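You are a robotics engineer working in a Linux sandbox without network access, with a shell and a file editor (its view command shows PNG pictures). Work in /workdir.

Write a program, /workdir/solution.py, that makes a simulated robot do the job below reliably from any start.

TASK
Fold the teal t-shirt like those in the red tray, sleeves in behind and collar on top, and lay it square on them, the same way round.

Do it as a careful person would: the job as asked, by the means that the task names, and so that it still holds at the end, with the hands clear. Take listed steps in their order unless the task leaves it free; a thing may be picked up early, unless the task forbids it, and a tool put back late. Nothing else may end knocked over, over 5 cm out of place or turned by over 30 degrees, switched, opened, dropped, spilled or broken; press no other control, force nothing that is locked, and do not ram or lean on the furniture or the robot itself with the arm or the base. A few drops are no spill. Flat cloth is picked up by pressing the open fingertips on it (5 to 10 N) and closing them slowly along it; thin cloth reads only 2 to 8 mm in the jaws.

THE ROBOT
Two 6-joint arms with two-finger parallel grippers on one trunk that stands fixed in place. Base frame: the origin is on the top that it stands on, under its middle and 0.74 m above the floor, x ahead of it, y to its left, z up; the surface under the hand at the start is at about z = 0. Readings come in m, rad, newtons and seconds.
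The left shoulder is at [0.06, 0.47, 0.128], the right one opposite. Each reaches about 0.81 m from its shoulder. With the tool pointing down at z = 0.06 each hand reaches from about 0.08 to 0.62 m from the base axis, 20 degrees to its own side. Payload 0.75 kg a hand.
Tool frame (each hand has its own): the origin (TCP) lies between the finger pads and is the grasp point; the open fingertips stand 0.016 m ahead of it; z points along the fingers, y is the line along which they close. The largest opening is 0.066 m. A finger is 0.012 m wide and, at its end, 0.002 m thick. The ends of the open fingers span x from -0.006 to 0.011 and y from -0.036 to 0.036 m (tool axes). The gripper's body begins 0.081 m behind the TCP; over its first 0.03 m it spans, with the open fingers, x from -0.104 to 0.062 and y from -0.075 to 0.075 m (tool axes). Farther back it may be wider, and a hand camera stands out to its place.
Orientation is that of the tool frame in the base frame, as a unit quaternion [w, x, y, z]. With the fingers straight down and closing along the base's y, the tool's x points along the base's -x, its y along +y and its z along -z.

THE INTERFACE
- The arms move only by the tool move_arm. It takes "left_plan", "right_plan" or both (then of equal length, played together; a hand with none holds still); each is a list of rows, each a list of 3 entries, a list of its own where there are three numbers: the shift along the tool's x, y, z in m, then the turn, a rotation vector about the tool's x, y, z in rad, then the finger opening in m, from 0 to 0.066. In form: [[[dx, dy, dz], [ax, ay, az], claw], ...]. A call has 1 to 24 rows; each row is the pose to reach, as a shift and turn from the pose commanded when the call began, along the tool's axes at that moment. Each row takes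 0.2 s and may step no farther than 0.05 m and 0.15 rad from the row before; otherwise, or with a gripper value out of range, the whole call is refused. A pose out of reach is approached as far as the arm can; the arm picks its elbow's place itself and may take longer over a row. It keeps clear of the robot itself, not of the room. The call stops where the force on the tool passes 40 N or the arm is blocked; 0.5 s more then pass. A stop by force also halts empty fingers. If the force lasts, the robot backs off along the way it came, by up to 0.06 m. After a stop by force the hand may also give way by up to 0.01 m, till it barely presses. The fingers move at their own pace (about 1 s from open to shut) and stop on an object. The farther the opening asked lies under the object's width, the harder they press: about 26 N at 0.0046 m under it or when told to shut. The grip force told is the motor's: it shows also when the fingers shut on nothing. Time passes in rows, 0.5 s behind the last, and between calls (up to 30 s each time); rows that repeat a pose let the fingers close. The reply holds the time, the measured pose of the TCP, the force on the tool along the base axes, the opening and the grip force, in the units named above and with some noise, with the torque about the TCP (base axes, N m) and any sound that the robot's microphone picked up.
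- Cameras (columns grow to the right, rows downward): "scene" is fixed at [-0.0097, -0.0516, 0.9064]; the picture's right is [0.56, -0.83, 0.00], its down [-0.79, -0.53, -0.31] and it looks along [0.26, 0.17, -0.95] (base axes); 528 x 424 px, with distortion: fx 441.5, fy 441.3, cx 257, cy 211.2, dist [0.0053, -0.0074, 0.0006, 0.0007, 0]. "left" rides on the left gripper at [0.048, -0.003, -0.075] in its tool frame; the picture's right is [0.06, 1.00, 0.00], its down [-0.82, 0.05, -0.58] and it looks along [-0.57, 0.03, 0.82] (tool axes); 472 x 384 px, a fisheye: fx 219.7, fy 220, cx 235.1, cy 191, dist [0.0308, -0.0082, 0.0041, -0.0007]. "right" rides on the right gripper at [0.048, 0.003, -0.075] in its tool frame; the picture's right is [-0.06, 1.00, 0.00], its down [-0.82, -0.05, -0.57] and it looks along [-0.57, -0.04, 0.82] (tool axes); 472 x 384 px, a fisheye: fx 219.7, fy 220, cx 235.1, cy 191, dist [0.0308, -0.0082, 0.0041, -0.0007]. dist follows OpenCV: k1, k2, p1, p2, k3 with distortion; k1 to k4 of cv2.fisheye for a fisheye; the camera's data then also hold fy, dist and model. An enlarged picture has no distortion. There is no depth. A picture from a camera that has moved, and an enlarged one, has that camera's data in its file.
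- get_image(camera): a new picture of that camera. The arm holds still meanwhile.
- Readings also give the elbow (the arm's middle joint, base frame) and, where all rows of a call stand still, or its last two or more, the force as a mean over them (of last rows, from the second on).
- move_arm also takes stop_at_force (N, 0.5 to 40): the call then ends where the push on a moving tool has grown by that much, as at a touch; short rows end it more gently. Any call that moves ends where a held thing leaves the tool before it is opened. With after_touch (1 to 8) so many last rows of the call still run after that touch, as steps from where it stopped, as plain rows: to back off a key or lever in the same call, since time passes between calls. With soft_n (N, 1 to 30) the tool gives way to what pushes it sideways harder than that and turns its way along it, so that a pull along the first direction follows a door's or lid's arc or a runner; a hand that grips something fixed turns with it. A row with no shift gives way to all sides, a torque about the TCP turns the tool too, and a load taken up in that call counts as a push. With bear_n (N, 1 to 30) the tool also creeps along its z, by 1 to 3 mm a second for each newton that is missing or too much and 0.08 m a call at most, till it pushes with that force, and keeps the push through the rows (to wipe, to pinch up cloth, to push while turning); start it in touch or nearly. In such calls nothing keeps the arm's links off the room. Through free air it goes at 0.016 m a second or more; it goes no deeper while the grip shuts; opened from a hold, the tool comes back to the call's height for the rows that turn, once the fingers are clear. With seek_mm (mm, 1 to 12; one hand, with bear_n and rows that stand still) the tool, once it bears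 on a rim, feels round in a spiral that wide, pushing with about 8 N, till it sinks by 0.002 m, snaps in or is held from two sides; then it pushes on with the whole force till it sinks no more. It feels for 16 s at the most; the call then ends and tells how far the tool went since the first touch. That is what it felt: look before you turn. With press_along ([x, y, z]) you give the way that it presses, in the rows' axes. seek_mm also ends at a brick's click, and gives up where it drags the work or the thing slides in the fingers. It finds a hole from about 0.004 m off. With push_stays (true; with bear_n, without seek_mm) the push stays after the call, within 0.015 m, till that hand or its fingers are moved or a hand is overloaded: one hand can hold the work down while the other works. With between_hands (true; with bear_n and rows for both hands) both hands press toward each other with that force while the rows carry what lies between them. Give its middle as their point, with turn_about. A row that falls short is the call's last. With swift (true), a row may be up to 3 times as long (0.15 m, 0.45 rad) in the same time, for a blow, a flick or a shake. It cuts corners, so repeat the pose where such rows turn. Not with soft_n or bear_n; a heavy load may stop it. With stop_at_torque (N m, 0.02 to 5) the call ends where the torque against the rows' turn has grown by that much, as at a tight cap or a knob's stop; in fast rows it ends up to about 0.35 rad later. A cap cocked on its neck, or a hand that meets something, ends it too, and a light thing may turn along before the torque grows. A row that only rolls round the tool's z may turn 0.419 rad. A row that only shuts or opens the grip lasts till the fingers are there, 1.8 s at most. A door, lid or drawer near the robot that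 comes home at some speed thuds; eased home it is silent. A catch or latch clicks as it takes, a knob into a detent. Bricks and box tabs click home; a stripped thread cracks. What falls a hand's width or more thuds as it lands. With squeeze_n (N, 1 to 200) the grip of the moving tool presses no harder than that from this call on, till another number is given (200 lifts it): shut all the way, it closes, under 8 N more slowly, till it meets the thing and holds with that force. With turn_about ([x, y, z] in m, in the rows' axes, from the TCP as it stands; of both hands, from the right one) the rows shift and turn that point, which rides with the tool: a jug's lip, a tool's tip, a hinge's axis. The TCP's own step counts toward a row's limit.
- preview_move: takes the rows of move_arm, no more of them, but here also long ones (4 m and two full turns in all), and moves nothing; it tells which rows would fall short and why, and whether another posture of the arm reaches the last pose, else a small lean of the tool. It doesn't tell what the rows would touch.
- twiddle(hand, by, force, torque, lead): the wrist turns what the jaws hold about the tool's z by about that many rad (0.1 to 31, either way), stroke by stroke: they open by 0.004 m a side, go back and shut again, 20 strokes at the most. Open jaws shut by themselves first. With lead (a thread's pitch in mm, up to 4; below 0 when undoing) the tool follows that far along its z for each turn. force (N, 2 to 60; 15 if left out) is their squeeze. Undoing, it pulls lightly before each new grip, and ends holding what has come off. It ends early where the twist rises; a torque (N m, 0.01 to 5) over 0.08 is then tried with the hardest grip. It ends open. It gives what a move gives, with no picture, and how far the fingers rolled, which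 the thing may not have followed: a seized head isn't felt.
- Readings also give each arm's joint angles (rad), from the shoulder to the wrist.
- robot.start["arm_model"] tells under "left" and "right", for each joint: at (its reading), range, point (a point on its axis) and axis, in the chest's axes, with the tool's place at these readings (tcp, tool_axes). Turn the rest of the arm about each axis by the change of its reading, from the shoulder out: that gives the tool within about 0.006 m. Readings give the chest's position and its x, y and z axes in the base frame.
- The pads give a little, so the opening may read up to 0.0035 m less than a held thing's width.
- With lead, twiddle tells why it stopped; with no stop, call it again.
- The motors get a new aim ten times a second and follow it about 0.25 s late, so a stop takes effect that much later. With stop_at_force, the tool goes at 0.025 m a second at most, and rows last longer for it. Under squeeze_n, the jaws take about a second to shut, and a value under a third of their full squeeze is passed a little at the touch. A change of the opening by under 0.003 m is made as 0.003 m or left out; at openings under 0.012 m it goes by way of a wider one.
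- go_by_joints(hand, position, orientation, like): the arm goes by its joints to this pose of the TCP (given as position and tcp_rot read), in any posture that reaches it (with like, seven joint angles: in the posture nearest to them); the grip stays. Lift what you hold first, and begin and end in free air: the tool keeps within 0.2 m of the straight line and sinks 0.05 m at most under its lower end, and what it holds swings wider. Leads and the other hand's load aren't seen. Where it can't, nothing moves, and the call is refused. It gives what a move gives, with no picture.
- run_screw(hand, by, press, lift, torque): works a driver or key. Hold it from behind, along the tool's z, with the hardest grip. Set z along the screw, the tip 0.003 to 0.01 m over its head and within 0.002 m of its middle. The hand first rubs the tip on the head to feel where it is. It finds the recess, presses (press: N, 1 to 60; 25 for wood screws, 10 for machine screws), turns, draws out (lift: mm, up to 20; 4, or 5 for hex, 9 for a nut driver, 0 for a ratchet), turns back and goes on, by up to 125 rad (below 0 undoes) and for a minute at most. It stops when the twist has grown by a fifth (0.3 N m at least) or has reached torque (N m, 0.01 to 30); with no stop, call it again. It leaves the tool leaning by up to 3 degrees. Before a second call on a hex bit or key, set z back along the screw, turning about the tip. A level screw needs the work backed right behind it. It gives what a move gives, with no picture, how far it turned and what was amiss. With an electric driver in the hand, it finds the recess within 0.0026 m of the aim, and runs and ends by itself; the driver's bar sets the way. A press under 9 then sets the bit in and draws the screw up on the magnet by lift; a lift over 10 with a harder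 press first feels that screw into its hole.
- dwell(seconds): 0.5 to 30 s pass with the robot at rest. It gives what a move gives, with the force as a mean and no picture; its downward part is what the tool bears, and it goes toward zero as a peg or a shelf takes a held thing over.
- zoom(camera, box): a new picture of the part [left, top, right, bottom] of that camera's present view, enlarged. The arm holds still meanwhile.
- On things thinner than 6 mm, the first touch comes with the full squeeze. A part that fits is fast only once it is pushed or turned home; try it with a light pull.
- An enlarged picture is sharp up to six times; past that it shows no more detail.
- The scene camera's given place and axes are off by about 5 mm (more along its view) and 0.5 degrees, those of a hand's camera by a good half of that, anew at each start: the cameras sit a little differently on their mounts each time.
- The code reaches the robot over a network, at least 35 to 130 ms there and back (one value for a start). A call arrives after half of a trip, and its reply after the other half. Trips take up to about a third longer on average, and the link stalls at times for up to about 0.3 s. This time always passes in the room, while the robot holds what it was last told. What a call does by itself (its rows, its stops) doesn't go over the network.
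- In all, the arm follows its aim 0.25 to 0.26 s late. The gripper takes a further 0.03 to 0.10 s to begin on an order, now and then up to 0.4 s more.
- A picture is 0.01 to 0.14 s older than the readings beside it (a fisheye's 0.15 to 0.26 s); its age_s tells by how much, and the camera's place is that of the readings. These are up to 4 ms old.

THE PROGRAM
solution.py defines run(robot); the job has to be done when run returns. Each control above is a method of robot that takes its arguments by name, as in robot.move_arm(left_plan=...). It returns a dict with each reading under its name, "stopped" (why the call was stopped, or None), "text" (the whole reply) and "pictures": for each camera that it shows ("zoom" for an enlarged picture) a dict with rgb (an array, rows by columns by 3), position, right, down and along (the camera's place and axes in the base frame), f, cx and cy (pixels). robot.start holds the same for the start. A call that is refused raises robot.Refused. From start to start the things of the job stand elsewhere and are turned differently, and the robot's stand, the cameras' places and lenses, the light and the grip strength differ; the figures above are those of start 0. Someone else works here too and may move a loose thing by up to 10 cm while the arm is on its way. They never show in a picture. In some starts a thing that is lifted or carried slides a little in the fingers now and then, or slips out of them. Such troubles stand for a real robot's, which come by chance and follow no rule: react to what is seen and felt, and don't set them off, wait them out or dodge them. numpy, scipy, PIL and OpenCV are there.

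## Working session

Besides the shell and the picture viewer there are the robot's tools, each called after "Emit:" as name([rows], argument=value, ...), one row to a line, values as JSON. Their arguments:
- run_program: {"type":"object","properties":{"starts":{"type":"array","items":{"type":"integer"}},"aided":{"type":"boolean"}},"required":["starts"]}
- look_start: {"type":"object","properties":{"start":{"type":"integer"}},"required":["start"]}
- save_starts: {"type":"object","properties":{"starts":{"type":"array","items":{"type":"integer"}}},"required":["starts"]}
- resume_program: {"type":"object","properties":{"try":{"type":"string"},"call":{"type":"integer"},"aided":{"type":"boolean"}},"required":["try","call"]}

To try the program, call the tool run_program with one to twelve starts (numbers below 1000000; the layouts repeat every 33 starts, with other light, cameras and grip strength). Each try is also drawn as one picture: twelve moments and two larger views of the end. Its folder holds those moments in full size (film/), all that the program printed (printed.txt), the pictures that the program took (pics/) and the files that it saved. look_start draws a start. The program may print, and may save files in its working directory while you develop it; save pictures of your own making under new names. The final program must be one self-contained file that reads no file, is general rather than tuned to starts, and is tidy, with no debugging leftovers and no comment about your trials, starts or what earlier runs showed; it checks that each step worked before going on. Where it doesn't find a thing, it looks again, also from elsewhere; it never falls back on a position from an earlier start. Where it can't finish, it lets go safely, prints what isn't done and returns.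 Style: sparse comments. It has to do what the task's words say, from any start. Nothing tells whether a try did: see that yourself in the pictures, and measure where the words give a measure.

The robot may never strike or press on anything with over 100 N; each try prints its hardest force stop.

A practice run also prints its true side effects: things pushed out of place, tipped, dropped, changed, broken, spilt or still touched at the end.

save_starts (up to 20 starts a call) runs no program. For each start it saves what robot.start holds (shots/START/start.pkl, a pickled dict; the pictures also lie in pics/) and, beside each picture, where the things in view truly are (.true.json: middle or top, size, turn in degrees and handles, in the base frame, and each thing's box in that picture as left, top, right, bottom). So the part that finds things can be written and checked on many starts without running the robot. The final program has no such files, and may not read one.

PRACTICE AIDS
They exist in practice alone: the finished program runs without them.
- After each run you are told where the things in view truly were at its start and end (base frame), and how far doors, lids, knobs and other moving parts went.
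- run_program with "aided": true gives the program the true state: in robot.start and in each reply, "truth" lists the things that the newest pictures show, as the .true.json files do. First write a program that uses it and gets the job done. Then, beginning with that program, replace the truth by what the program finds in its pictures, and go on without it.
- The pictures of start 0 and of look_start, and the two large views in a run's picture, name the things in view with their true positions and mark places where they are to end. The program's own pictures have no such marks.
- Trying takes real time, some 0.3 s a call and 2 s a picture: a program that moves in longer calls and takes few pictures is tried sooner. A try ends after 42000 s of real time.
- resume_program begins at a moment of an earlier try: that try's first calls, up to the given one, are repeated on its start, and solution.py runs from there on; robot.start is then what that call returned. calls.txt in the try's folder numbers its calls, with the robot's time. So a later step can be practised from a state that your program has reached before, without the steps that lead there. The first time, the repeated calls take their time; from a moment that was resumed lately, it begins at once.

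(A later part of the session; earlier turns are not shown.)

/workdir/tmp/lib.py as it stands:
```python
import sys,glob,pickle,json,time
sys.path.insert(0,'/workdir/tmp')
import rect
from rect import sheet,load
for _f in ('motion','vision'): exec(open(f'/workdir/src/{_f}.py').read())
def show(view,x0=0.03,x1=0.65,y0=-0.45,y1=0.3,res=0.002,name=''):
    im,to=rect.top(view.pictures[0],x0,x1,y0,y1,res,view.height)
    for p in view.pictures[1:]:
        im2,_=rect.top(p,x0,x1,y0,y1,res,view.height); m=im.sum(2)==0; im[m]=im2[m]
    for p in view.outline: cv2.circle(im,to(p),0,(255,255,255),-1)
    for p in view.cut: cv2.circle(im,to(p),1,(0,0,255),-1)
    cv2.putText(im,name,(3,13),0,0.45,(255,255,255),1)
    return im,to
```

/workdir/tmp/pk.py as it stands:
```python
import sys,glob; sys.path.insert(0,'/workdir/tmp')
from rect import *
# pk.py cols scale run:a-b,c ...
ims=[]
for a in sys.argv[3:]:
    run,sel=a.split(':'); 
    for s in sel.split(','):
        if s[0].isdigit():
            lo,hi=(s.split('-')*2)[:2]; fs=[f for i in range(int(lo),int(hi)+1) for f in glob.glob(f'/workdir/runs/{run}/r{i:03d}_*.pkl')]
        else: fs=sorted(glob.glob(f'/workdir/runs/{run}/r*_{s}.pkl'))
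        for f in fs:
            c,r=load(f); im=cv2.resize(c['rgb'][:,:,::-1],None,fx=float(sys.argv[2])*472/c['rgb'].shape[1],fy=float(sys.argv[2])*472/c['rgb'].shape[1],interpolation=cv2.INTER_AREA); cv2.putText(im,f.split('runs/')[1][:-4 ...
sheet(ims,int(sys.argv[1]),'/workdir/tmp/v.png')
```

Emit:
run_program(starts=[264,271,279,265,267,269,272,283,292], aided=true)

```text
start 264: the program ran to its end; ended at 37 s after 30 calls; force stops 0; side effects: pile tray was pushed out of place; picture: runs/019_start264/film.png
truly, at the start (base frame, m): teal t-shirt middle [0.205, 0.037, 0.032], its own corners (two of the hem, then the upper outer ends) [[0.126, 0.032, 0.001], [0.198, 0.041, 0.001], [0.255, -0.061, 0.001], [0.149, 0.114, 0.001]], the middle of its top edge [0.289, 0.015, 0.005], 21% lying open; folded yellow t-shirt middle [0.162, -0.238, 0.035], turned -97.0 degrees; folded white t-shirt middle [0.161, -0.24, 0.014], turned -99.0 degrees; red linen tray middle [0.16, -0.234, 0.007], turned -98.0 degrees
truly, at the end (base frame, m): teal t-shirt middle [0.205, 0.037, 0.032], its own corners (two of the hem, then the upper outer ends) [[0.126, 0.032, 0.001], [0.198, 0.041, 0.001], [0.255, -0.061, 0.001], [0.149, 0.114, 0.001]], the middle of its top edge [0.289, 0.015, 0.005], 21% lying open; folded yellow t-shirt middle [0.322, -0.325, 0.035], turned 168.0 degrees; folded white t-shirt middle [0.315, -0.331, 0.014], turned 165.0 degrees; red linen tray middle [0.315, -0.333, 0.007], turned 166.0 degrees
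setback an arm was stopped on its way

start 271: the program ran to its end; ended at 39 s after 30 calls; force stops 1, the hardest at 44 N; side effects: pile tray was pushed out of place; picture: runs/019_start271/film.png
truly, at the start (base frame, m): teal t-shirt middle [0.22, 0.065, 0.032], its own corners (two of the hem, then the upper outer ends) [[0.146, 0.093, 0.001], [0.216, 0.071, 0.001], [0.226, -0.045, 0.001], [0.201, 0.158, 0.001]], the middle of its top edge [0.288, 0.011, 0.005], 21% lying open; folded yellow t-shirt middle [0.189, -0.217, 0.035], turned -77.0 degrees; folded white t-shirt middle [0.188, -0.208, 0.014], turned -79.0 degrees; red linen tray middle [0.186, -0.215, 0.007], turned -78.0 degrees
truly, at the end (base frame, m): teal t-shirt middle [0.22, 0.065, 0.032], its own corners (two of the hem, then the upper outer ends) [[0.146, 0.093, 0.001], [0.216, 0.071, 0.001], [0.226, -0.045, 0.001], [0.201, 0.158, 0.001]], the middle of its top edge [0.288, 0.011, 0.005], 21% lying open; folded yellow t-shirt middle [0.293, -0.29, 0.035], turned -11.0 degrees; folded white t-shirt middle [0.294, -0.29, 0.014], turned -13.0 degrees; red linen tray middle [0.289, -0.288, 0.007], turned -13.0 degrees
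setback an arm was stopped on its way

start 279: the program ran to its end; ended at 39 s after 30 calls; force stops 1, the hardest at 44 N; side effects: pile tray was pushed out of place; picture: runs/019_start279/film.png
truly, at the start (base frame, m): teal t-shirt middle [0.225, 0.056, 0.032], its own corners (two of the hem, then the upper outer ends) [[0.146, 0.062, 0.001], [0.219, 0.06, 0.001], [0.261, -0.049, 0.001], [0.182, 0.14, 0.001]], the middle of its top edge [0.305, 0.022, 0.005], 21% lying open; folded yellow t-shirt middle [0.185, -0.22, 0.035], turned -78.0 degrees; folded white t-shirt middle [0.184, -0.21, 0.014], turned -80.0 degrees; red linen tray middle [0.182, -0.217, 0.007], turned -79.0 degrees
truly, at the end (base frame, m): teal t-shirt middle [0.225, 0.056, 0.032], its own corners (two of the hem, then the upper outer ends) [[0.146, 0.062, 0.001], [0.219, 0.06, 0.001], [0.261, -0.049, 0.001], [0.182, 0.14, 0.001]], the middle of its top edge [0.305, 0.022, 0.005], 21% lying open; folded yellow t-shirt middle [0.296, -0.289, 0.035], turned -9.0 degrees; folded white t-shirt middle [0.298, -0.29, 0.014], turned -11.0 degrees; red linen tray middle [0.291, -0.289, 0.007], turned -11.0 degrees
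setback an arm was stopped on its way

start 265: the program ran to its end; ended at 231 s after 184 calls; force stops 0; side effects: none; picture: runs/019_start265/film.png
truly, at the start (base frame, m): teal t-shirt middle [0.224, -0.034, 0.032], its own corners (two of the hem, then the upper outer ends) [[0.303, -0.045, 0.001], [0.23, -0.038, 0.001], [0.195, 0.073, 0.001], [0.263, -0.12, 0.001]], the middle of its top edge [0.147, 0.005, 0.005], 20% lying open; folded yellow t-shirt middle [0.33, 0.279, 0.035], turned 94.0 degrees; folded white t-shirt middle [0.329, 0.274, 0.014], turned 91.0 degrees; red linen tray middle [0.333, 0.276, 0.007], turned 93.0 degrees
truly, at the end (base frame, m): teal t-shirt middle [0.358, 0.28, 0.059], its own corners (two of the hem, then the upper outer ends) [[0.279, 0.246, 0.054], [0.29, 0.349, 0.059], [0.384, 0.361, 0.063], [0.399, 0.218, 0.057]], the middle of its top edge [0.237, 0.295, 0.047], 29% lying open; folded yellow t-shirt middle [0.345, 0.279, 0.035], turned 95.0 degrees; folded white t-shirt middle [0.344, 0.273, 0.014], turned 92.0 degrees; red linen tray middle [0.346, 0.276, 0.007], turned 94.0 degrees

start 267: the program ran to its end; ended at 208 s after 166 calls; force stops 0; side effects: none; picture: runs/019_start267/film.png
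truly, at the start (base frame, m): teal t-shirt middle [0.356, -0.089, 0.032], its own corners (two of the hem, then the upper outer ends) [[0.435, -0.082, 0.001], [0.363, -0.093, 0.001], [0.303, 0.007, 0.001], [0.414, -0.164, 0.001]], the middle of its top edge [0.272, -0.07, 0.005], 21% lying open; folded yellow t-shirt middle [0.35, 0.29, 0.035], turned 109.0 degrees; folded white t-shirt middle [0.352, 0.284, 0.014], turned 106.0 degrees; red linen tray middle [0.354, 0.288, 0.007], turned 107.0 degrees
truly, at the end (base frame, m): teal t-shirt middle [0.37, 0.284, 0.058], its own corners (two of the hem, then the upper outer ends) [[0.302, 0.233, 0.057], [0.287, 0.298, 0.056], [0.347, 0.32, 0.062], [0.388, 0.225, 0.058]], the middle of its top edge [0.262, 0.255, 0.047], 31% lying open; folded yellow t-shirt middle [0.36, 0.289, 0.035], turned 112.0 degrees; folded white t-shirt middle [0.361, 0.286, 0.014], turned 110.0 degrees; red linen tray middle [0.358, 0.287, 0.007], turned 111.0 degrees

start 269: the program ran to its end; ended at 242 s after 179 calls; force stops 0; side effects: none; picture: runs/019_start269/film.png
truly, at the start (base frame, m): teal t-shirt middle [0.417, -0.047, 0.032], its own corners (two of the hem, then the upper outer ends) [[0.495, -0.032, 0.001], [0.424, -0.049, 0.001], [0.356, 0.045, 0.001], [0.481, -0.116, 0.001]], the middle of its top edge [0.331, -0.034, 0.005], 21% lying open; folded yellow t-shirt middle [0.359, 0.266, 0.035], turned 97.0 degrees; folded white t-shirt middle [0.359, 0.258, 0.014], turned 95.0 degrees; red linen tray middle [0.362, 0.263, 0.007], turned 96.0 degrees
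truly, at the end (base frame, m): teal t-shirt middle [0.383, 0.267, 0.059], its own corners (two of the hem, then the upper outer ends) [[0.308, 0.23, 0.054], [0.308, 0.282, 0.055], [0.405, 0.319, 0.065], [0.376, 0.233, 0.061]], the middle of its top edge [0.259, 0.256, 0.046], 29% lying open; folded yellow t-shirt middle [0.372, 0.263, 0.035], turned 100.0 degrees; folded white t-shirt middle [0.369, 0.255, 0.014], turned 96.0 degrees; red linen tray middle [0.366, 0.264, 0.007], turned 98.0 degrees

start 272: the program ran to its end; ended at 15 s after 12 calls; force stops 0; side effects: none; picture: runs/019_start272/film.png
truly, at the start (base frame, m): teal t-shirt middle [0.415, 0.014, 0.032], its own corners (two of the hem, then the upper outer ends) [[0.486, 0.05, 0.001], [0.423, 0.014, 0.001], [0.331, 0.085, 0.001], [0.496, -0.035, 0.001]], the middle of its top edge [0.329, 0.002, 0.005], 20% lying open; folded yellow t-shirt middle [0.41, 0.31, 0.035], turned 93.0 degrees; folded white t-shirt middle [0.41, 0.305, 0.014], turned 91.0 degrees; red linen tray middle [0.413, 0.307, 0.007], turned 92.0 degrees
truly, at the end (base frame, m): teal t-shirt middle [0.415, 0.014, 0.031], its own corners (two of the hem, then the upper outer ends) [[0.486, 0.05, 0.001], [0.423, 0.014, 0.001], [0.331, 0.085, 0.001], [0.496, -0.035, 0.001]], the middle of its top edge [0.329, 0.002, 0.005], 20% lying open; folded yellow t-shirt middle [0.41, 0.31, 0.035], turned 93.0 degrees; folded white t-shirt middle [0.41, 0.305, 0.014], turned 91.0 degrees; red linen tray middle [0.413, 0.307, 0.007], turned 92.0 degrees
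setback the cloth is not where it was seen

start 283: the program ran to its end; ended at 212 s after 165 calls; force stops 0; side effects: none; picture: runs/019_start283/film.png
truly, at the start (base frame, m): teal t-shirt middle [0.293, -0.123, 0.032], its own corners (two of the hem, then the upper outer ends) [[0.371, -0.11, 0.001], [0.3, -0.126, 0.001], [0.234, -0.029, 0.001], [0.355, -0.194, 0.001]], the middle of its top edge [0.207, -0.108, 0.005], 20% lying open; folded yellow t-shirt middle [0.364, 0.289, 0.035], turned 102.0 degrees; folded white t-shirt middle [0.364, 0.279, 0.014], turned 99.0 degrees; red linen tray middle [0.367, 0.286, 0.007], turned 100.0 degrees
truly, at the end (base frame, m): teal t-shirt middle [0.366, 0.255, 0.059], its own corners (two of the hem, then the upper outer ends) [[0.296, 0.247, 0.054], [0.296, 0.276, 0.055], [0.359, 0.267, 0.062], [0.352, 0.19, 0.063]], the middle of its top edge [0.252, 0.249, 0.047], 29% lying open; folded yellow t-shirt middle [0.355, 0.266, 0.035], turned 96.0 degrees; folded white t-shirt middle [0.355, 0.259, 0.014], turned 94.0 degrees; red linen tray middle [0.357, 0.263, 0.007], turned 95.0 degrees

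start 292: the program ran to its end; ended at 201 s after 150 calls; force stops 0; side effects: none; picture: runs/019_start292/film.png
truly, at the start (base frame, m): teal t-shirt middle [0.324, 0.049, 0.032], its own corners (two of the hem, then the upper outer ends) [[0.398, 0.077, 0.001], [0.331, 0.048, 0.001], [0.248, 0.129, 0.001], [0.399, -0.008, 0.001]], the middle of its top edge [0.237, 0.046, 0.005], 21% lying open; folded yellow t-shirt middle [0.425, 0.376, 0.035], turned 67.0 degrees; folded white t-shirt middle [0.427, 0.367, 0.014], turned 65.0 degrees; red linen tray middle [0.426, 0.372, 0.007], turned 66.0 degrees
truly, at the end (base frame, m): teal t-shirt middle [0.451, 0.354, 0.058], its own corners (two of the hem, then the upper outer ends) [[0.395, 0.386, 0.06], [0.407, 0.401, 0.055], [0.481, 0.376, 0.058], [0.403, 0.337, 0.055]], the middle of its top edge [0.343, 0.413, 0.047], 30% lying open; folded white t-shirt middle [0.442, 0.358, 0.014], turned 63.0 degrees; red linen tray middle [0.44, 0.365, 0.007], turned 64.0 degrees
```

```bash
cd /workdir && rm -f tmp/v.png; python3 tmp/judge.py '019_*' all; for d in runs/019_start{265,267,269,283,292}; do echo $d; grep -hE 'edges|drag|^bundle|SETB|pull|steer|INSP' $d/log.txt | grep -v pic | cut -c1-130; done
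```

```text
019_start265 edges(mm out) L,R,fold,collar [-69  19  -5  10] minrect [136 231] core [ 93 216] turn -6 out 38 fill 0.64 top 0.083 centre [ -1 -13] neck [-23 106] yellow [-3  2]
019_start265 edges(mm out) L,R,fold,collar [-124   21   -9  -21] minrect [ 82 199] core [ 58 182] turn 8 out 19 fill 0.61 top 0.083 centre [  0 -13] neck [-23 107] yellow [-3  1]
019_start267 edges(mm out) L,R,fold,collar [16 29  8  9] minrect [220 235] core [210 217] turn -9 out 15 fill 0.88 top 0.077 centre [ 9 -8] neck [ -2 102] yellow [-2 -1]
019_start267 edges(mm out) L,R,fold,collar [-60  27   3  12] minrect [154 236] core [133 182] turn -7 out 42 fill 0.77 top 0.077 centre [ 8 -8] neck [ -3 104] yellow [-1 -3]
019_start269 edges(mm out) L,R,fold,collar [ 2 11 -2  4] minrect [200 231] core [188 217] turn -4 out 12 fill 0.88 top 0.083 centre [ -2 -12] neck [ -7 112] yellow [ 0 -4]
019_start269 edges(mm out) L,R,fold,collar [ 4 10 -4  7] minrect [201 228] core [188 218] turn -4 out 7 fill 0.89 top 0.082 centre [ -2 -11] neck [ -9 113] yellow [ 2 -6]
019_start283 edges(mm out) L,R,fold,collar [-5 17  6  6] minrect [201 241] core [191 224] turn -1 out 12 fill 0.89 top 0.082 centre [ 12 -10] neck [  8 104] yellow [-3  2]
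019_start283 edges(mm out) L,R,fold,collar [-3 16  3  7] minrect [202 240] core [180 217] turn 0 out 18 fill 0.75 top 0.081 centre [ 12 -10] neck [  8 104] yellow [-3  2]
019_start292 edges(mm out) L,R,fold,collar [-3 15  7 13] minrect [196 247] core [190 228] turn -3 out 12 fill 0.89 top 0.084 centre [  6 -13] neck [  0 109] yellow [-3  2]
019_start292 edges(mm out) L,R,fold,collar [-86  13  -4  13] minrect [112 237] core [ 80 227] turn -7 out 17 fill 0.73 top 0.083 centre [  5 -12] neck [  0 111] yellow [ 0 -3]
runs/019_start265
  pull 1 [0.157 0.06 ] [0.042 0.06 ] [0.046 0.064] True
  pull -1 [0.158 0.06 ] [-0.042  0.06 ] [-0.045  0.063] True
  edges 1 [0.089 0.093 0.095 0.118 0.194 0.183 0.149]
  edges -1 [0.092 0.091 0.098 0.12  0.217 0.169 0.127]
  pull 1 [0.19  0.289] [0.01  0.299] [0.009 0.296] True
  pull -1 [0.207 0.269] [0.007 0.279] [0.004 0.277] True
  edges 1 [0.09  0.094 0.094 0.091 0.088 0.088 0.086]
  edges -1 [0.089 0.091 0.099 0.098 0.096 0.096 0.095]
drag 0.115 tops [0.427 0.415] gap 0.1387431374126349 panel [0.016 0.116] -0.07932040565035248
  edges 1 [0.093 0.098 0.103 0.102 0.081 0.066 0.057]
  edges -1 [0.09  0.097 0.1   0.103 0.112 0.138 0.15 ]
bundle [ 0.257 -0.068] 0.786070645037452 0.1958607931387281 0.22249729583040015
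  steer -0.08 [-0.    0.01] [0.    0.075] 0.0 end 0.049999999999999975 hands [ 0.001 -0.042]
  steer -0.098 [0.014 0.01 ] [0.    0.075] -12.5 end 0.049999999999999975 hands [ 0.001 -0.077]
  steer None [0.027 0.01 ] [0.    0.075] -23.7 end 0.049999999999999975 hands [ 0.    -0.094]
INSPECT [-0.006 -0.001] -7.4 [0.191 0.213] 0.014 (np.float32(0.016660849), (np.float64(0.024000000000000042), np.float64(0.1040000
INSPECT [-0.005  0.   ] -5.6 [0.191 0.21 ] 0.014 (np.float32(0.019221867), (np.float64(0.024000000000000042), np.float64(0.1060000
runs/019_start267
  pull 1 [0.156 0.06 ] [0.042 0.06 ] [0.044 0.063] True
  pull -1 [0.157 0.06 ] [-0.042  0.06 ] [-0.048  0.062] True
  edges 1 [0.081 0.084 0.09  0.107 0.185 0.178 0.133]
  edges -1 [0.103 0.103 0.11  0.128 0.196 0.172 0.126]
  pull 1 [0.189 0.291] [0.011 0.301] [0.012 0.301] True
  pull -1 [0.19  0.258] [-0.01   0.268] [-0.011  0.267] True
  edges 1 [0.092 0.094 0.1   0.105 0.102 0.105 0.104]
  edges -1 [0.093 0.097 0.097 0.092 0.091 0.095 0.097]
drag 0.11699999999999999 tops [0.416 0.404] gap 0.14876468813544452 panel [-0.001  0.118] -0.03844259002118777
  edges 1 [0.092 0.094 0.099 0.103 0.114 0.122 0.131]
  edges -1 [0.092 0.096 0.1   0.102 0.093 0.091 0.088]
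bundle [ 0.271 -0.095] -3.258820528529528 0.19985479304813594 0.22002741551016836
  steer -0.08 [0.006 0.01 ] [0.015 0.075] 7.8 end 0.144 hands [ 0.002 -0.041]
  steer -0.098 [0.004 0.01 ] [0.012 0.075] 6.5 end 0.12100000000000001 hands [ 0.002 -0.076]
  steer None [0.002 0.01 ] [0.009 0.075] 6.2 end 0.10700000000000001 hands [ 0.001 -0.095]
INSPECT [ 0.007 -0.007] -7.4 [0.205 0.208] 0.021 (np.float32(0.024132648), (np.float64(-0.01199999999999999), np.float64(0.1140000
INSPECT [ 0.007 -0.008] -7.7 [0.206 0.209] 0.023 (np.float32(0.023845201), (np.float64(2.0816681711721685e-17), np.float64(0.10800
runs/019_start269
  pull 1 [0.153 0.06 ] [0.042 0.06 ] [0.044 0.062] True
  pull -1 [0.154 0.06 ] [-0.042  0.06 ] [-0.046  0.062] True
  edges 1 [0.082 0.083 0.089 0.115 0.178 0.173 0.14 ]
  edges -1 [0.101 0.098 0.098 0.124 0.196 0.174 0.129]
  pull 1 [0.183 0.293] [0.021 0.298] [0.023 0.296] True
  pull -1 [0.183 0.268] [-0.021  0.273] [-0.024  0.271] True
  edges 1 [0.09  0.09  0.098 0.096 0.088 0.086 0.084]
  edges -1 [0.093 0.093 0.098 0.097 0.089 0.083 0.083]
drag 0.11099999999999999 tops [0.425 0.413] gap 0.14534931464696005 panel [-0.018  0.112] -0.002564096944789984
  edges 1 [0.093 0.093 0.099 0.099 0.105 0.112 0.   ]
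  edges -1 [ 0.092  0.094  0.098  0.098  0.052  0.004 -0.   ]
bundle [ 0.265 -0.103] -4.361984235978549 0.18862772754715246 0.21338926029484667
  steer -0.08 [0.   0.01] [0.001 0.075] 1.0 end 0.13 hands [ 0.001 -0.041]
  steer -0.098 [0.   0.01] [0.    0.075] 0.1 end 0.11100000000000003 hands [ 0.002 -0.077]
  steer None [0.013 0.01 ] [0.001 0.075] -10.6 end 0.10300000000000002 hands [ 0.001 -0.094]
INSPECT [-0.003 -0.006] -1.0 [0.186 0.217] 0.012 (np.float32(0.023720842), (np.float64(-0.0059999999999999845), np.float64(0.11200
INSPECT [-0.002 -0.006] -1.0 [0.186 0.218] 0.012 (np.float32(0.026348481), (np.float64(-0.001999999999999981), np.float64(0.114000
runs/019_start283
  pull 1 [0.157 0.06 ] [0.042 0.06 ] [0.043 0.062] True
  pull -1 [0.158 0.06 ] [-0.042  0.06 ] [-0.046  0.06 ] True
  edges 1 [0.082 0.083 0.087 0.093 0.2   0.172 0.138]
  edges -1 [0.095 0.092 0.087 0.126 0.18  0.162 0.125]
  pull 1 [0.208 0.271] [-0.008  0.286] [-0.006  0.287] True
  pull -1 [0.187 0.255] [-0.013  0.27 ] [-0.015  0.268] True
  edges 1 [0.081 0.085 0.093 0.099 0.097 0.096 0.094]
  edges -1 [0.094 0.09  0.084 0.088 0.085 0.089 0.092]
drag 0.11000000000000003 tops [0.423 0.409] gap 0.1477518048630197 panel [-0.013  0.108] 0.00256409694478954
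  edges 1 [0.085 0.088 0.091 0.093 0.087 0.079 0.066]
  edges -1 [0.087 0.087 0.092 0.1   0.111 0.118 0.125]
bundle [ 0.265 -0.088] 0.9992940251966872 0.18867061886598266 0.21483315118020174
  steer -0.08 [0.011 0.01 ] [0.019 0.075] 6.9 end 0.14100000000000004 hands [ 0.    -0.041]
  steer -0.098 [0.01 0.01] [0.013 0.075] 2.8 end 0.124 hands [ 0.001 -0.076]
  steer None [0.004 0.01 ] [0.008 0.075] 3.2 end 0.108 hands [ 0.001 -0.095]
INSPECT [ 0.008 -0.004] -0.9 [0.187 0.213] 0.012 (np.float32(0.018924702), (np.float64(0.012000000000000031), np.float64(0.1140000
INSPECT [ 0.008 -0.006] -2.4 [0.187 0.215] 0.014 (np.float32(0.013691333), (np.float64(0.012000000000000031), np.float64(0.1140000
runs/019_start292
  pull 1 [0.155 0.06 ] [0.042 0.06 ] [0.048 0.063] True
  pull -1 [0.156 0.06 ] [-0.042  0.06 ] [-0.047  0.062] True
  edges 1 [0.079 0.085 0.092 0.116 0.199 0.181 0.139]
  edges -1 [0.083 0.082 0.087 0.123 0.192 0.167 0.114]
  pull 1 [0.204 0.28 ] [0.   0.29] [-0.     0.291] True
  pull -1 [0.193 0.263] [-0.011  0.273] [-0.015  0.271] True
  edges 1 [0.078 0.082 0.09  0.091 0.095 0.097 0.094]
  edges -1 [0.085 0.085 0.085 0.099 0.1   0.1   0.099]
drag 0.10800000000000001 tops [0.415 0.404] gap 0.15431287992179063 panel [0.    0.108] -0.005128160174234342
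  edges 1 [0.08  0.083 0.089 0.092 0.086 0.079 0.065]
  edges -1 [0.082 0.084 0.09  0.101 0.124 0.141 0.123]
bundle [ 0.254 -0.071] -4.58252834060852 0.19015283822230264 0.22202614711792776
  steer -0.08 [-0.001  0.01 ] [0.003 0.075] 3.8 end 0.141 hands [ 0.    -0.042]
  steer -0.098 [0.001 0.01 ] [0.001 0.075] -0.1 end 0.12399999999999999 hands [ 0.001 -0.077]
  steer None [0.002 0.01 ] [0.004 0.075] 1.5 end 0.11199999999999997 hands [ 0.    -0.095]
INSPECT [ 0.005 -0.003] -3.3 [0.188 0.222] 0.011 (np.float32(0.0093329605), (np.float64(0.02200000000000004), np.float64(0.0720000
INSPECT [ 0.006 -0.006] -2.4 [0.189 0.228] 0.019 (np.float32(0.022600066), (np.float64(0.004000000000000024), np.float64(0.1140000
```

View /workdir/tmp/v.png

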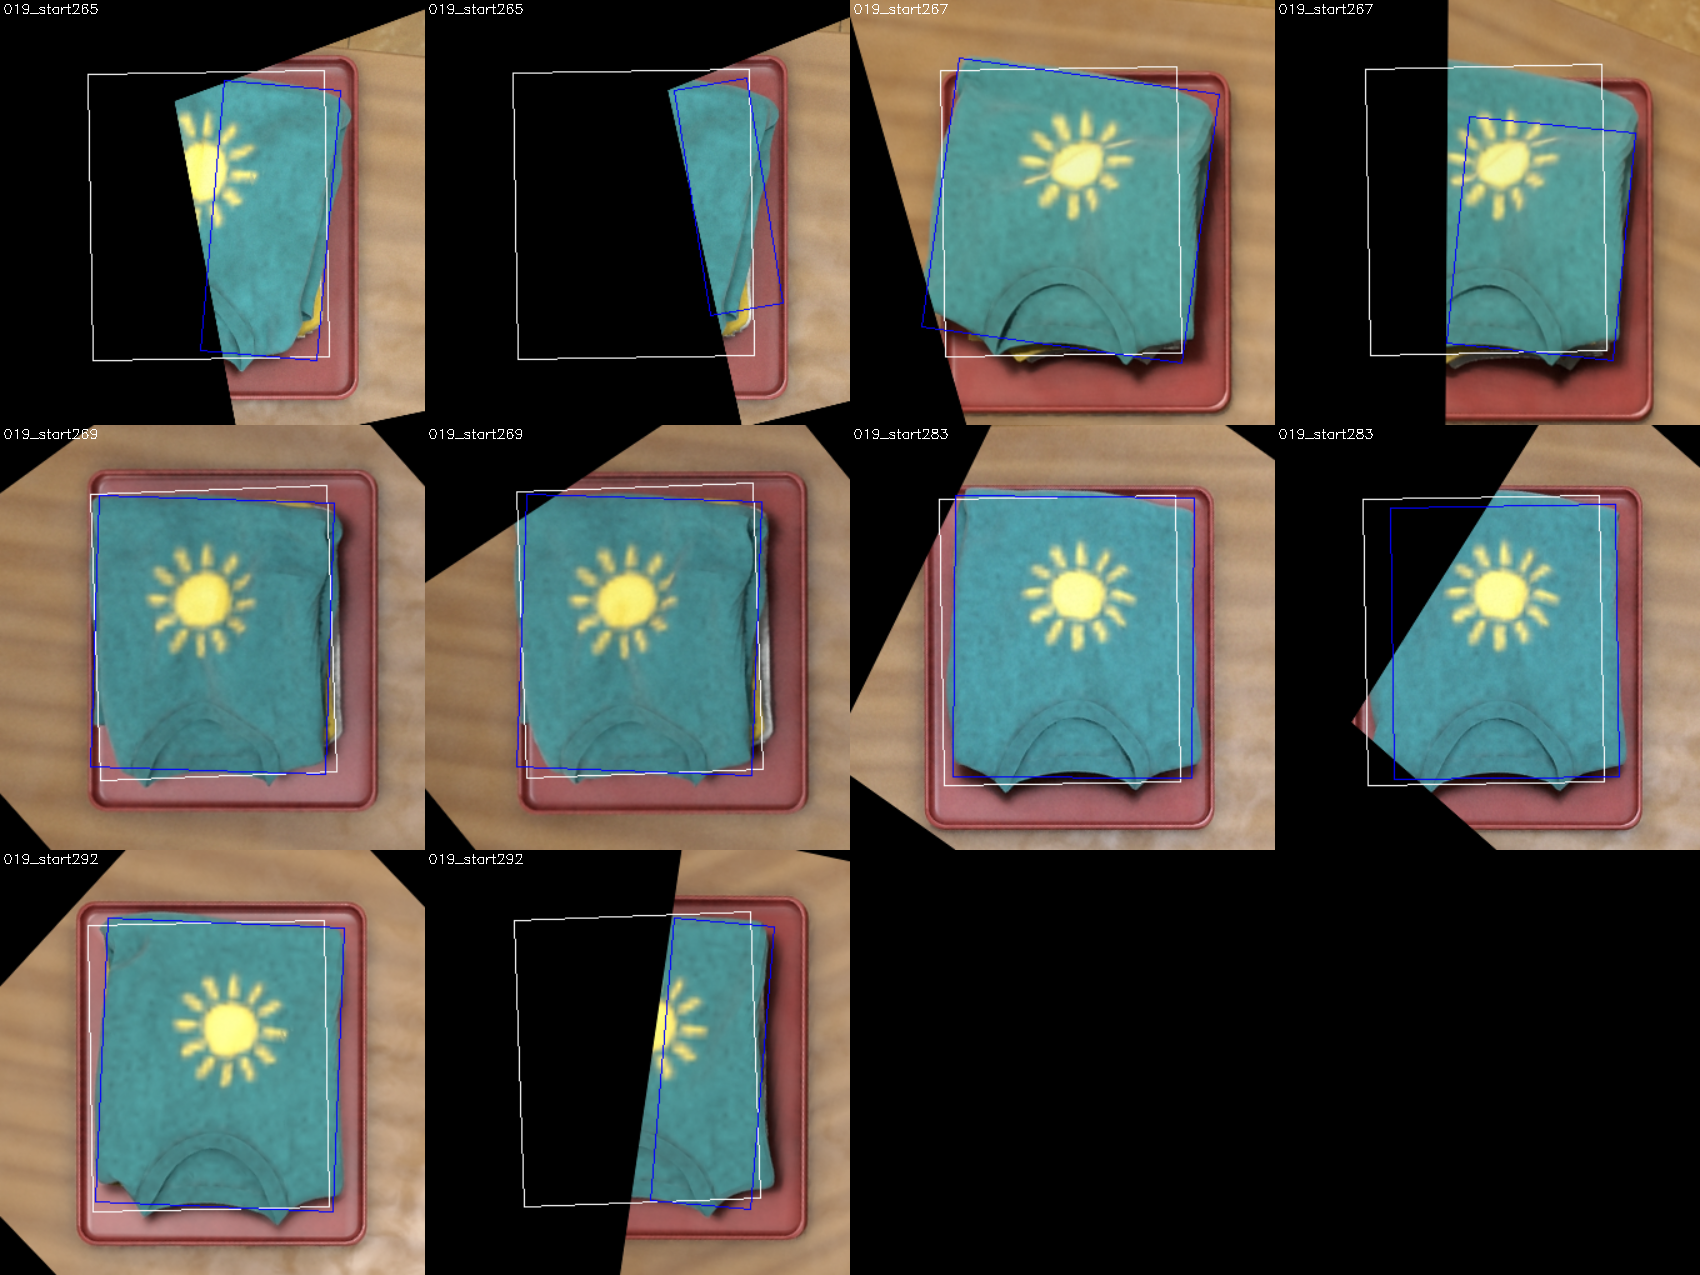

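```bash
cd /workdir
for s in 264 271 272; do echo == $s; grep -vE 'pic|^ *$' runs/019_start$s/log.txt | cut -c1-260 | head -42; done
```

```text
== 264
{'hu': 0.06, 'hs': 0.016, 'ss': 0.016, 'slant': 0.01, 'tilt': 0.06, 'rt': 0.3, 'lift': 0.19, 'short': 0.025, 'far': 0, 'high': 0.045, 'gain': 1, 'tgain': 1}
  mv1 t=2.9 w=10 n=11  | l [0.251, 0.479, 0.2] e[1, -1, 0] r1 F[4, 0, 4] g65.9/0 | r [0.249, -0.52, 0.199] e[-1, 0, -1] r1 F[1, 1, 2] g65.9/0
  mv3 t=5.5 w=21 n=9  | r [0.159, -0.241, 0.349] e[-1, -4, -1] r1 F[-2, -2, -4] g65.9/0
  tray [ 0.152 -0.227] 172.5 [-0.834 -0.702 -0.169  0.197  0.599 -0.89   0.046  1.233 -0.263 -0.197 -0.599 -1.559] [460, 361] 0.94
  TRAY err [-7.795  7.271] 0.5 [0.16, -0.234, 0.007] -98.0
  mv5 t=8.4 w=33 n=9  | r [0.25, -0.518, 0.199] e[0, 2, -1] r1 F[0, 0, 2] g65.9/0
  mv7 t=11.0 w=43 n=9  | r [0.145, -0.246, 0.348] e[-1, -4, -2] r1 F[-1, -2, -4] g65.9/0
  tray [ 0.151 -0.227] 172.5 [-0.85  -0.666 -0.115  0.232  0.671 -0.797  0.035  1.351 -0.303 -0.232 -0.671 -1.529] [464, 361] 0.94
  TRAY err [-9.027  6.805] 0.5 [0.16, -0.234, 0.007] -98.0
  mv9 t=13.4 w=54 n=7  | r [0.281, -0.321, 0.11] e[-1, 1, 5] r1 F[2, 1, 1] g32.0/0
  rim 44 -0.0008974591802580756
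  mv11 t=14.8 w=61 n=3  | r [0.283, -0.319, 0.022] e[2, 2, 4] r1 F[1, -1, 5] g31.8/0
  mv12 t=15.6 w=67 n=1  | r [0.281, -0.32, 0.021] e[-2, -1, -1] r1 F[-2, -2, -1] g32.0/0
  mv13 t=16.8 w=75 n=1  | r [0.282, -0.319, 0.022] e[-2, 0, -1] r1 F[-1, 0, 0] g3.7/32
  mv14 t=19.2 w=93 n=9  | r [0.299, -0.501, 0.021] e[2, 6, -1] r2 F[2, 2, 6] g3.7/32
  mv15 t=20.2 w=98 n=1  | r [0.299, -0.503, 0.021] e[1, 4, -1] r1 F[-1, 1, 0] g17.8/0
  mv16 t=21.1 w=103 n=2  | r [0.294, -0.503, 0.055] e[-4, 4, -7] r2 F[0, 0, -3] g17.8/0
  mv17 t=22.5 w=108 n=4  | r [0.249, -0.52, 0.192] e[-1, 0, -8] r1 F[0, 0, -2] g17.8/0
  mv19 t=24.4 w=116 n=5  | r [0.315, -0.36, 0.348] e[-2, -4, -2] r1 F[-2, 0, -3] g65.9/0
  tray [ 0.304 -0.332] 112.8 [-0.97   0.09  -0.    -0.107  0.474 -1.152  0.127  1.012 -0.144  0.107 -0.474 -1.44 ] [430, 267] 0.88
  TRAY err [-5.139 11.352] 0.8 [0.309, -0.343, 0.007] -158.0
  mv21 t=26.6 w=126 n=7  | r [0.289, -0.49, 0.107] e[0, 2, 1] r1 F[0, 0, 1] g31.7/0
  rim 49 0.00031822527532543443
  mv23 t=28.0 w=133 n=3  | r [0.29, -0.491, 0.02] e[1, 1, 3] r1 F[-5, -2, 19] g31.7/0
  mv24 t=28.8 w=139 n=1  | r [0.29, -0.491, 0.02] e[0, 0, -1] r1 F[-1, 0, 8] g31.5/0
  mv25 t=30.0 w=147 n=1  | r [0.29, -0.49, 0.02] e[0, 1, -1] r2 F[0, -1, 1] g4.2/32
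  mv26 t=32.0 w=161 n=9  | r [0.208, -0.45, 0.024] e[31, -48, 2] r25 F[14, -5, -6] g3.8/33
   TEXT  t of reach, approached as far as the arm can: row 7 (row 7: the arm would meet the robot's body; short by 0.018 m and 0.14 rad) right joints allow a turn about the tool's z of: [0.0, -0.524] chest position: [0.0, -0.0001, 0.1278] chest axes: [[1.0, 0.
SETBACK an arm was stopped on its way time_s: 32.0
left_position: [0.2498, 0.479, 0.1991]
left_tcp_rot: [-0.003, -0.001, 1.0, -0.003]
left_force: [1.0, -0.2, 0.4]
left_wrist_torque: [0.0, -0.02, 0.04]
left_grip_width: 0.0659
left_grip_force: 0.0
left_joint angles: [-0.054, -0.559, 0.0, 2.18, 0.007, 1.525, -0.054]
left_elbow: [-0.048, 0.464, 0.4139]
right_position: [0.2082, -0.4504, 0.0237]
right_tcp_rot: [0.01, 0.155, 0.988, 0.006]
right_force: [14.5, -5.3, -6.0]
right_wrist_torque: [0.1, 0.21, 0.37]
right_grip_width: 0.0038
== 271
{'hu': 0.06, 'hs': 0.016, 'ss': 0.016, 'slant': 0.01, 'tilt': 0.06, 'rt': 0.3, 'lift': 0.19, 'short': 0.025, 'far': 0, 'high': 0, 'gain': 1, 'tgain': 1}
  mv1 t=3.0 w=9 n=12  | l [0.25, 0.479, 0.2] e[0, -1, 0] r0 F[2, -1, 2] g66.0/0 | r [0.249, -0.52, 0.2] e[-1, 0, 0] r1 F[0, 0, 2] g66.0/0
  mv3 t=5.3 w=17 n=8  | r [0.174, -0.234, 0.349] e[-2, -4, -1] r1 F[-2, -3, -4] g66.0/0
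  tray [ 0.182 -0.208] 12.5 [-0.231  0.779  0.301 -0.014 -0.023 -0.81   0.854  0.078 -0.048  0.015  0.023 -0.683] [458, 426] 0.93
  TRAY err [-3.703  7.349] 0.5 [0.186, -0.215, 0.007] -78.0
  mv5 t=7.8 w=27 n=8  | r [0.249, -0.519, 0.2] e[-1, 1, 0] r1 F[0, -1, 2] g66.0/0
  mv7 t=10.3 w=37 n=8  | r [0.175, -0.225, 0.349] e[-1, -4, -1] r1 F[0, -2, -3] g66.0/0
  tray [ 0.182 -0.208] 12.5 [-0.239  0.741  0.383 -0.046  0.009 -0.869  0.871  0.084 -0.035  0.046 -0.01  -0.653] [452, 423] 0.93
  TRAY err [-3.59   7.299] 0.5 [0.186, -0.215, 0.007] -78.0
  mv9 t=12.5 w=47 n=7  | r [0.338, -0.25, 0.112] e[0, 1, 6] r1 F[0, 0, 2] g32.0/0
  rim 39 0.004484013218176569
  mv11 t=13.8 w=54 n=3  | r [0.343, -0.248, 0.024] e[3, 3, 7] r1 F[2, -1, 6] g31.7/0
  mv12 t=14.6 w=60 n=1  | r [0.34, -0.248, 0.024] e[-3, 0, -1] r1 F[-3, -2, -1] g32.0/0
  mv13 t=15.7 w=67 n=1  | r [0.34, -0.248, 0.025] e[-3, 0, 0] r0 F[-2, -2, 0] g3.7/33
  mv14 t=18.1 w=84 n=9  | r [0.429, -0.22, 0.024] e[-4, 4, 2] r4 F[-6, -2, 3] g5.5/33
  mv15 t=19.1 w=89 n=1  | r [0.43, -0.221, 0.022] e[-3, 2, 0] r1 F[-2, -1, 2] g17.7/0
  mv16 t=20.0 w=94 n=2  | r [0.428, -0.224, 0.05] e[-5, 0, -11] r1 F[0, 1, -3] g17.7/0
  mv17 t=25.0 w=113 n=22  | r [0.251, -0.521, 0.197] e[1, -1, -3] r1 F[3, -1, 2] g17.7/0
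  mv19 t=26.8 w=122 n=5  | r [0.316, -0.359, 0.348] e[-2, -3, -3] r1 F[-4, -2, -4] g66.0/0
  tray [ 0.308 -0.319] 65.1 [ 0.423  0.642  0.643 -0.094 -0.143 -0.371  0.13  -0.301 -0.029  0.094  0.143 -0.095] [403, 204] 0.82
  TRAY err [-0.36   3.073] 0.1 [0.308, -0.322, 0.007] -25.0
  mv21 t=29.0 w=132 n=7  | r [0.443, -0.225, 0.112] e[0, 0, 6] r1 F[1, 0, 1] g34.3/0
  rim 35 -0.0009678375595639221
  mv23 t=30.3 w=139 n=3  | r [0.444, -0.224, 0.023] e[1, 2, 6] r1 F[1, 0, 1] g31.3/0
  mv24 t=31.1 w=143 n=1  | r [0.442, -0.224, 0.023] e[-3, 0, -1] r1 F[-4, -2, 0] g31.3/0
  mv25 t=32.2 w=149 n=1  | r [0.442, -0.223, 0.023] e[-2, 1, -1] r1 F[-1, 0, 0] g3.7/33
  mv26 t=34.0 w=161 n=9 stopped in row 7 (right hand): the force on the tool passed its limit at 44 N (the readings are from after the stop); the commanded pose is now the measured one | r [0.395, -0.163, 0.034] e[94, 25, 13] r39 F[-3, -1, -3] g6.9/33
   TEXT  est position: [0.0002, 0.0001, 0.1281] chest axes: [[1.0, 0.0, 0.0], [0.0, 1.0, 0.0], [0.0, 0.0, 1.0]] stops so far: 1, the hardest at 44 N stopped in row 7 (right hand): the force on the tool passed its limit at 44 N (the readings are from after the 
SETBACK an arm was stopped on its way time_s: 34.0
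left_position: [0.2493, 0.4795, 0.199]
left_tcp_rot: [-0.003, -0.001, 1.0, -0.003]
left_force: [0.5, 0.6, 0.6]
left_wrist_torque: [0.02, -0.07, -0.01]
left_grip_width: 0.066
left_grip_force: 0.1
left_joint angles: [-0.054, -0.56, 0.0, 2.182, 0.003, 1.525, -0.054]
left_elbow: [-0.0489, 0.464, 0.4141]
right_position: [0.3949, -0.1628, 0.0345]
right_tcp_rot: [0.033, -0.023, 0.998, 0.043]
right_force: [-2.9, -1.2, -2.6]
right_wrist_torque: [-0.07, -0.2, -0.38]
right_grip_width: 0.0069
== 272
{'hu': 0.06, 'hs': 0.016, 'ss': 0.016, 'slant': 0.01, 'tilt': 0.06, 'rt': 0.3, 'lift': 0.19, 'short': 0.025, 'far': 0, 'high': 0, 'gain': 1, 'tgain': 0.6}
  mv1 t=2.7 w=9 n=10  | l [0.251, 0.48, 0.201] e[1, 0, 1] r1 F[3, 0, 1] g66.0/0 | r [0.25, -0.519, 0.2] e[0, 1, 0] r1 F[0, 1, 3] g66.0/0
  mv3 t=4.7 w=17 n=6  | l [0.388, 0.314, 0.35] e[-2, 0, 0] r0 F[-5, 2, -5] g66.0/0
  tray [0.414 0.305] 1.7 [ 0.536 -0.156 -1.576 -0.644 -0.124 -0.538  0.304  0.282  0.164  0.644  0.124 -0.931] [430, 401] 0.88
  TRAY err [ 0.547 -1.894] -0.3 [0.413, 0.307, 0.007] 92.0
  mv5 t=6.9 w=26 n=6  | l [0.249, 0.48, 0.2] e[-1, 0, 0] r1 F[2, 1, 1] g66.0/0
LOOK s0 0.0282 1 {'top_z': 0.111, 'own_corners': [[0.486, 0.05, 0.001], [0.423, 0.014, 0.001], [0.331, 0.085, 0.001], [0.496, -0.035, 0.001]], 'lies_open': 0.2, 'neck': [0.329, 0.002, 0.005]}
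hem 0.0
  mv7 t=10.3 w=51 n=14  | l [0.341, 0.073, 0.06] e[2, -1, 5] r0 F[0, -1, 2] g40.1/0 | r [0.494, -0.032, 0.056] e[-3, 1, 2] r0 F[-5, -6, 0] g40.1/0
  aim left [0.338 0.075] [-0.004  0.   ] 0.94
  aim right [ 0.501 -0.034] [0. 0.] 0.0
SETBACK the cloth is not where it was seen time_s: 10.3
left_position: [0.3408, 0.0733, 0.0598]
left_tcp_rot: [0.067, 0.497, 0.865, -0.034]
left_force: [0.0, -1.3, 2.0]
left_wrist_torque: [0.08, 0.05, -0.01]
left_grip_width: 0.0401
left_grip_force: 0.0
left_joint angles: [0.953, 0.435, 0.0, 1.539, 0.005, 1.018, -0.093]
left_elbow: [0.1641, 0.3231, 0.375]
right_position: [0.4939, -0.0325, 0.0563]
right_tcp_rot: [0.219, 0.097, 0.971, -0.024]
right_force: [-4.8, -5.7, 0.5]
right_wrist_torque: [-0.12, 0.04, -0.07]
right_grip_width: 0.0401
right_grip_force: 0.0
right_joint angles: [0.916, 0.922, 0.0, 0.735, -0.414, 1.306, 1.189]
right_elbow: [0.228, -0.2522, 0.262]
left joints allow a turn about the tool's z of: [2.967, -0.349]
right joints allow a turn about the tool's z of: [1.745, -4.189]
chest position: [-0.0, -0.0001, 0.1279]
chest axes: [[1.0, 0.0, 0.0], [0.0, 1.0, 0.0], [0.0, 0.0, 1.0]]
  mv10 t=11.2 w=80 n=1  | l [0.341, 0.073, 0.059] e[2, -1, 4] r1 F[0, -1, 2] g40.1/0 | r [0.494, -0.032, 0.056] e[-3, 1, 2] r0 F[-3, -4, 1] g40.1/0
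  mv11 t=14.6 w=150 n=14  | l [0.252, 0.479, 0.198] e[2, -1, -2] r1 F[3, 0, 2] g40.1/0 | r [0.252, -0.52, 0.197] e[2, 0, -3] r1 F[2, -2, 1] g40.1/0
LOOK fail 0.0285 1 {'top_z': 0.109, 'own_corners': [[0.486, 0.05, 0.001], [0.423, 0.014, 0.001], [0.331, 0.085, 0.001], [0.496, -0.035, 0.001]], 'lies_open': 0.2, 'neck': [0.329, 0.002, 0.005]}
```

```bash
cd /workdir && rm -f tmp/v.png; ls runs/019_start272/*.pkl runs/019_start264/*.pkl | xargs -n1 basename | tr '\n' ' '; python3 tmp/pk.py 5 0.75 019_start272:1-7 019_start264:1-8 019_start271:3-7
```

```text
r001_scene.pkl r002_right.pkl r003_scene.pkl r004_right.pkl r005_right.pkl r006_scene.pkl r007_right.pkl r008_right.pkl r009_scene.pkl r010_Vfail.pkl r001_scene.pkl r002_left.pkl r003_scene.pkl r004_Vs0.pkl r005_left.pkl r006_right.pkl r007_scene.pkl r008_Vfail.pkl 
```

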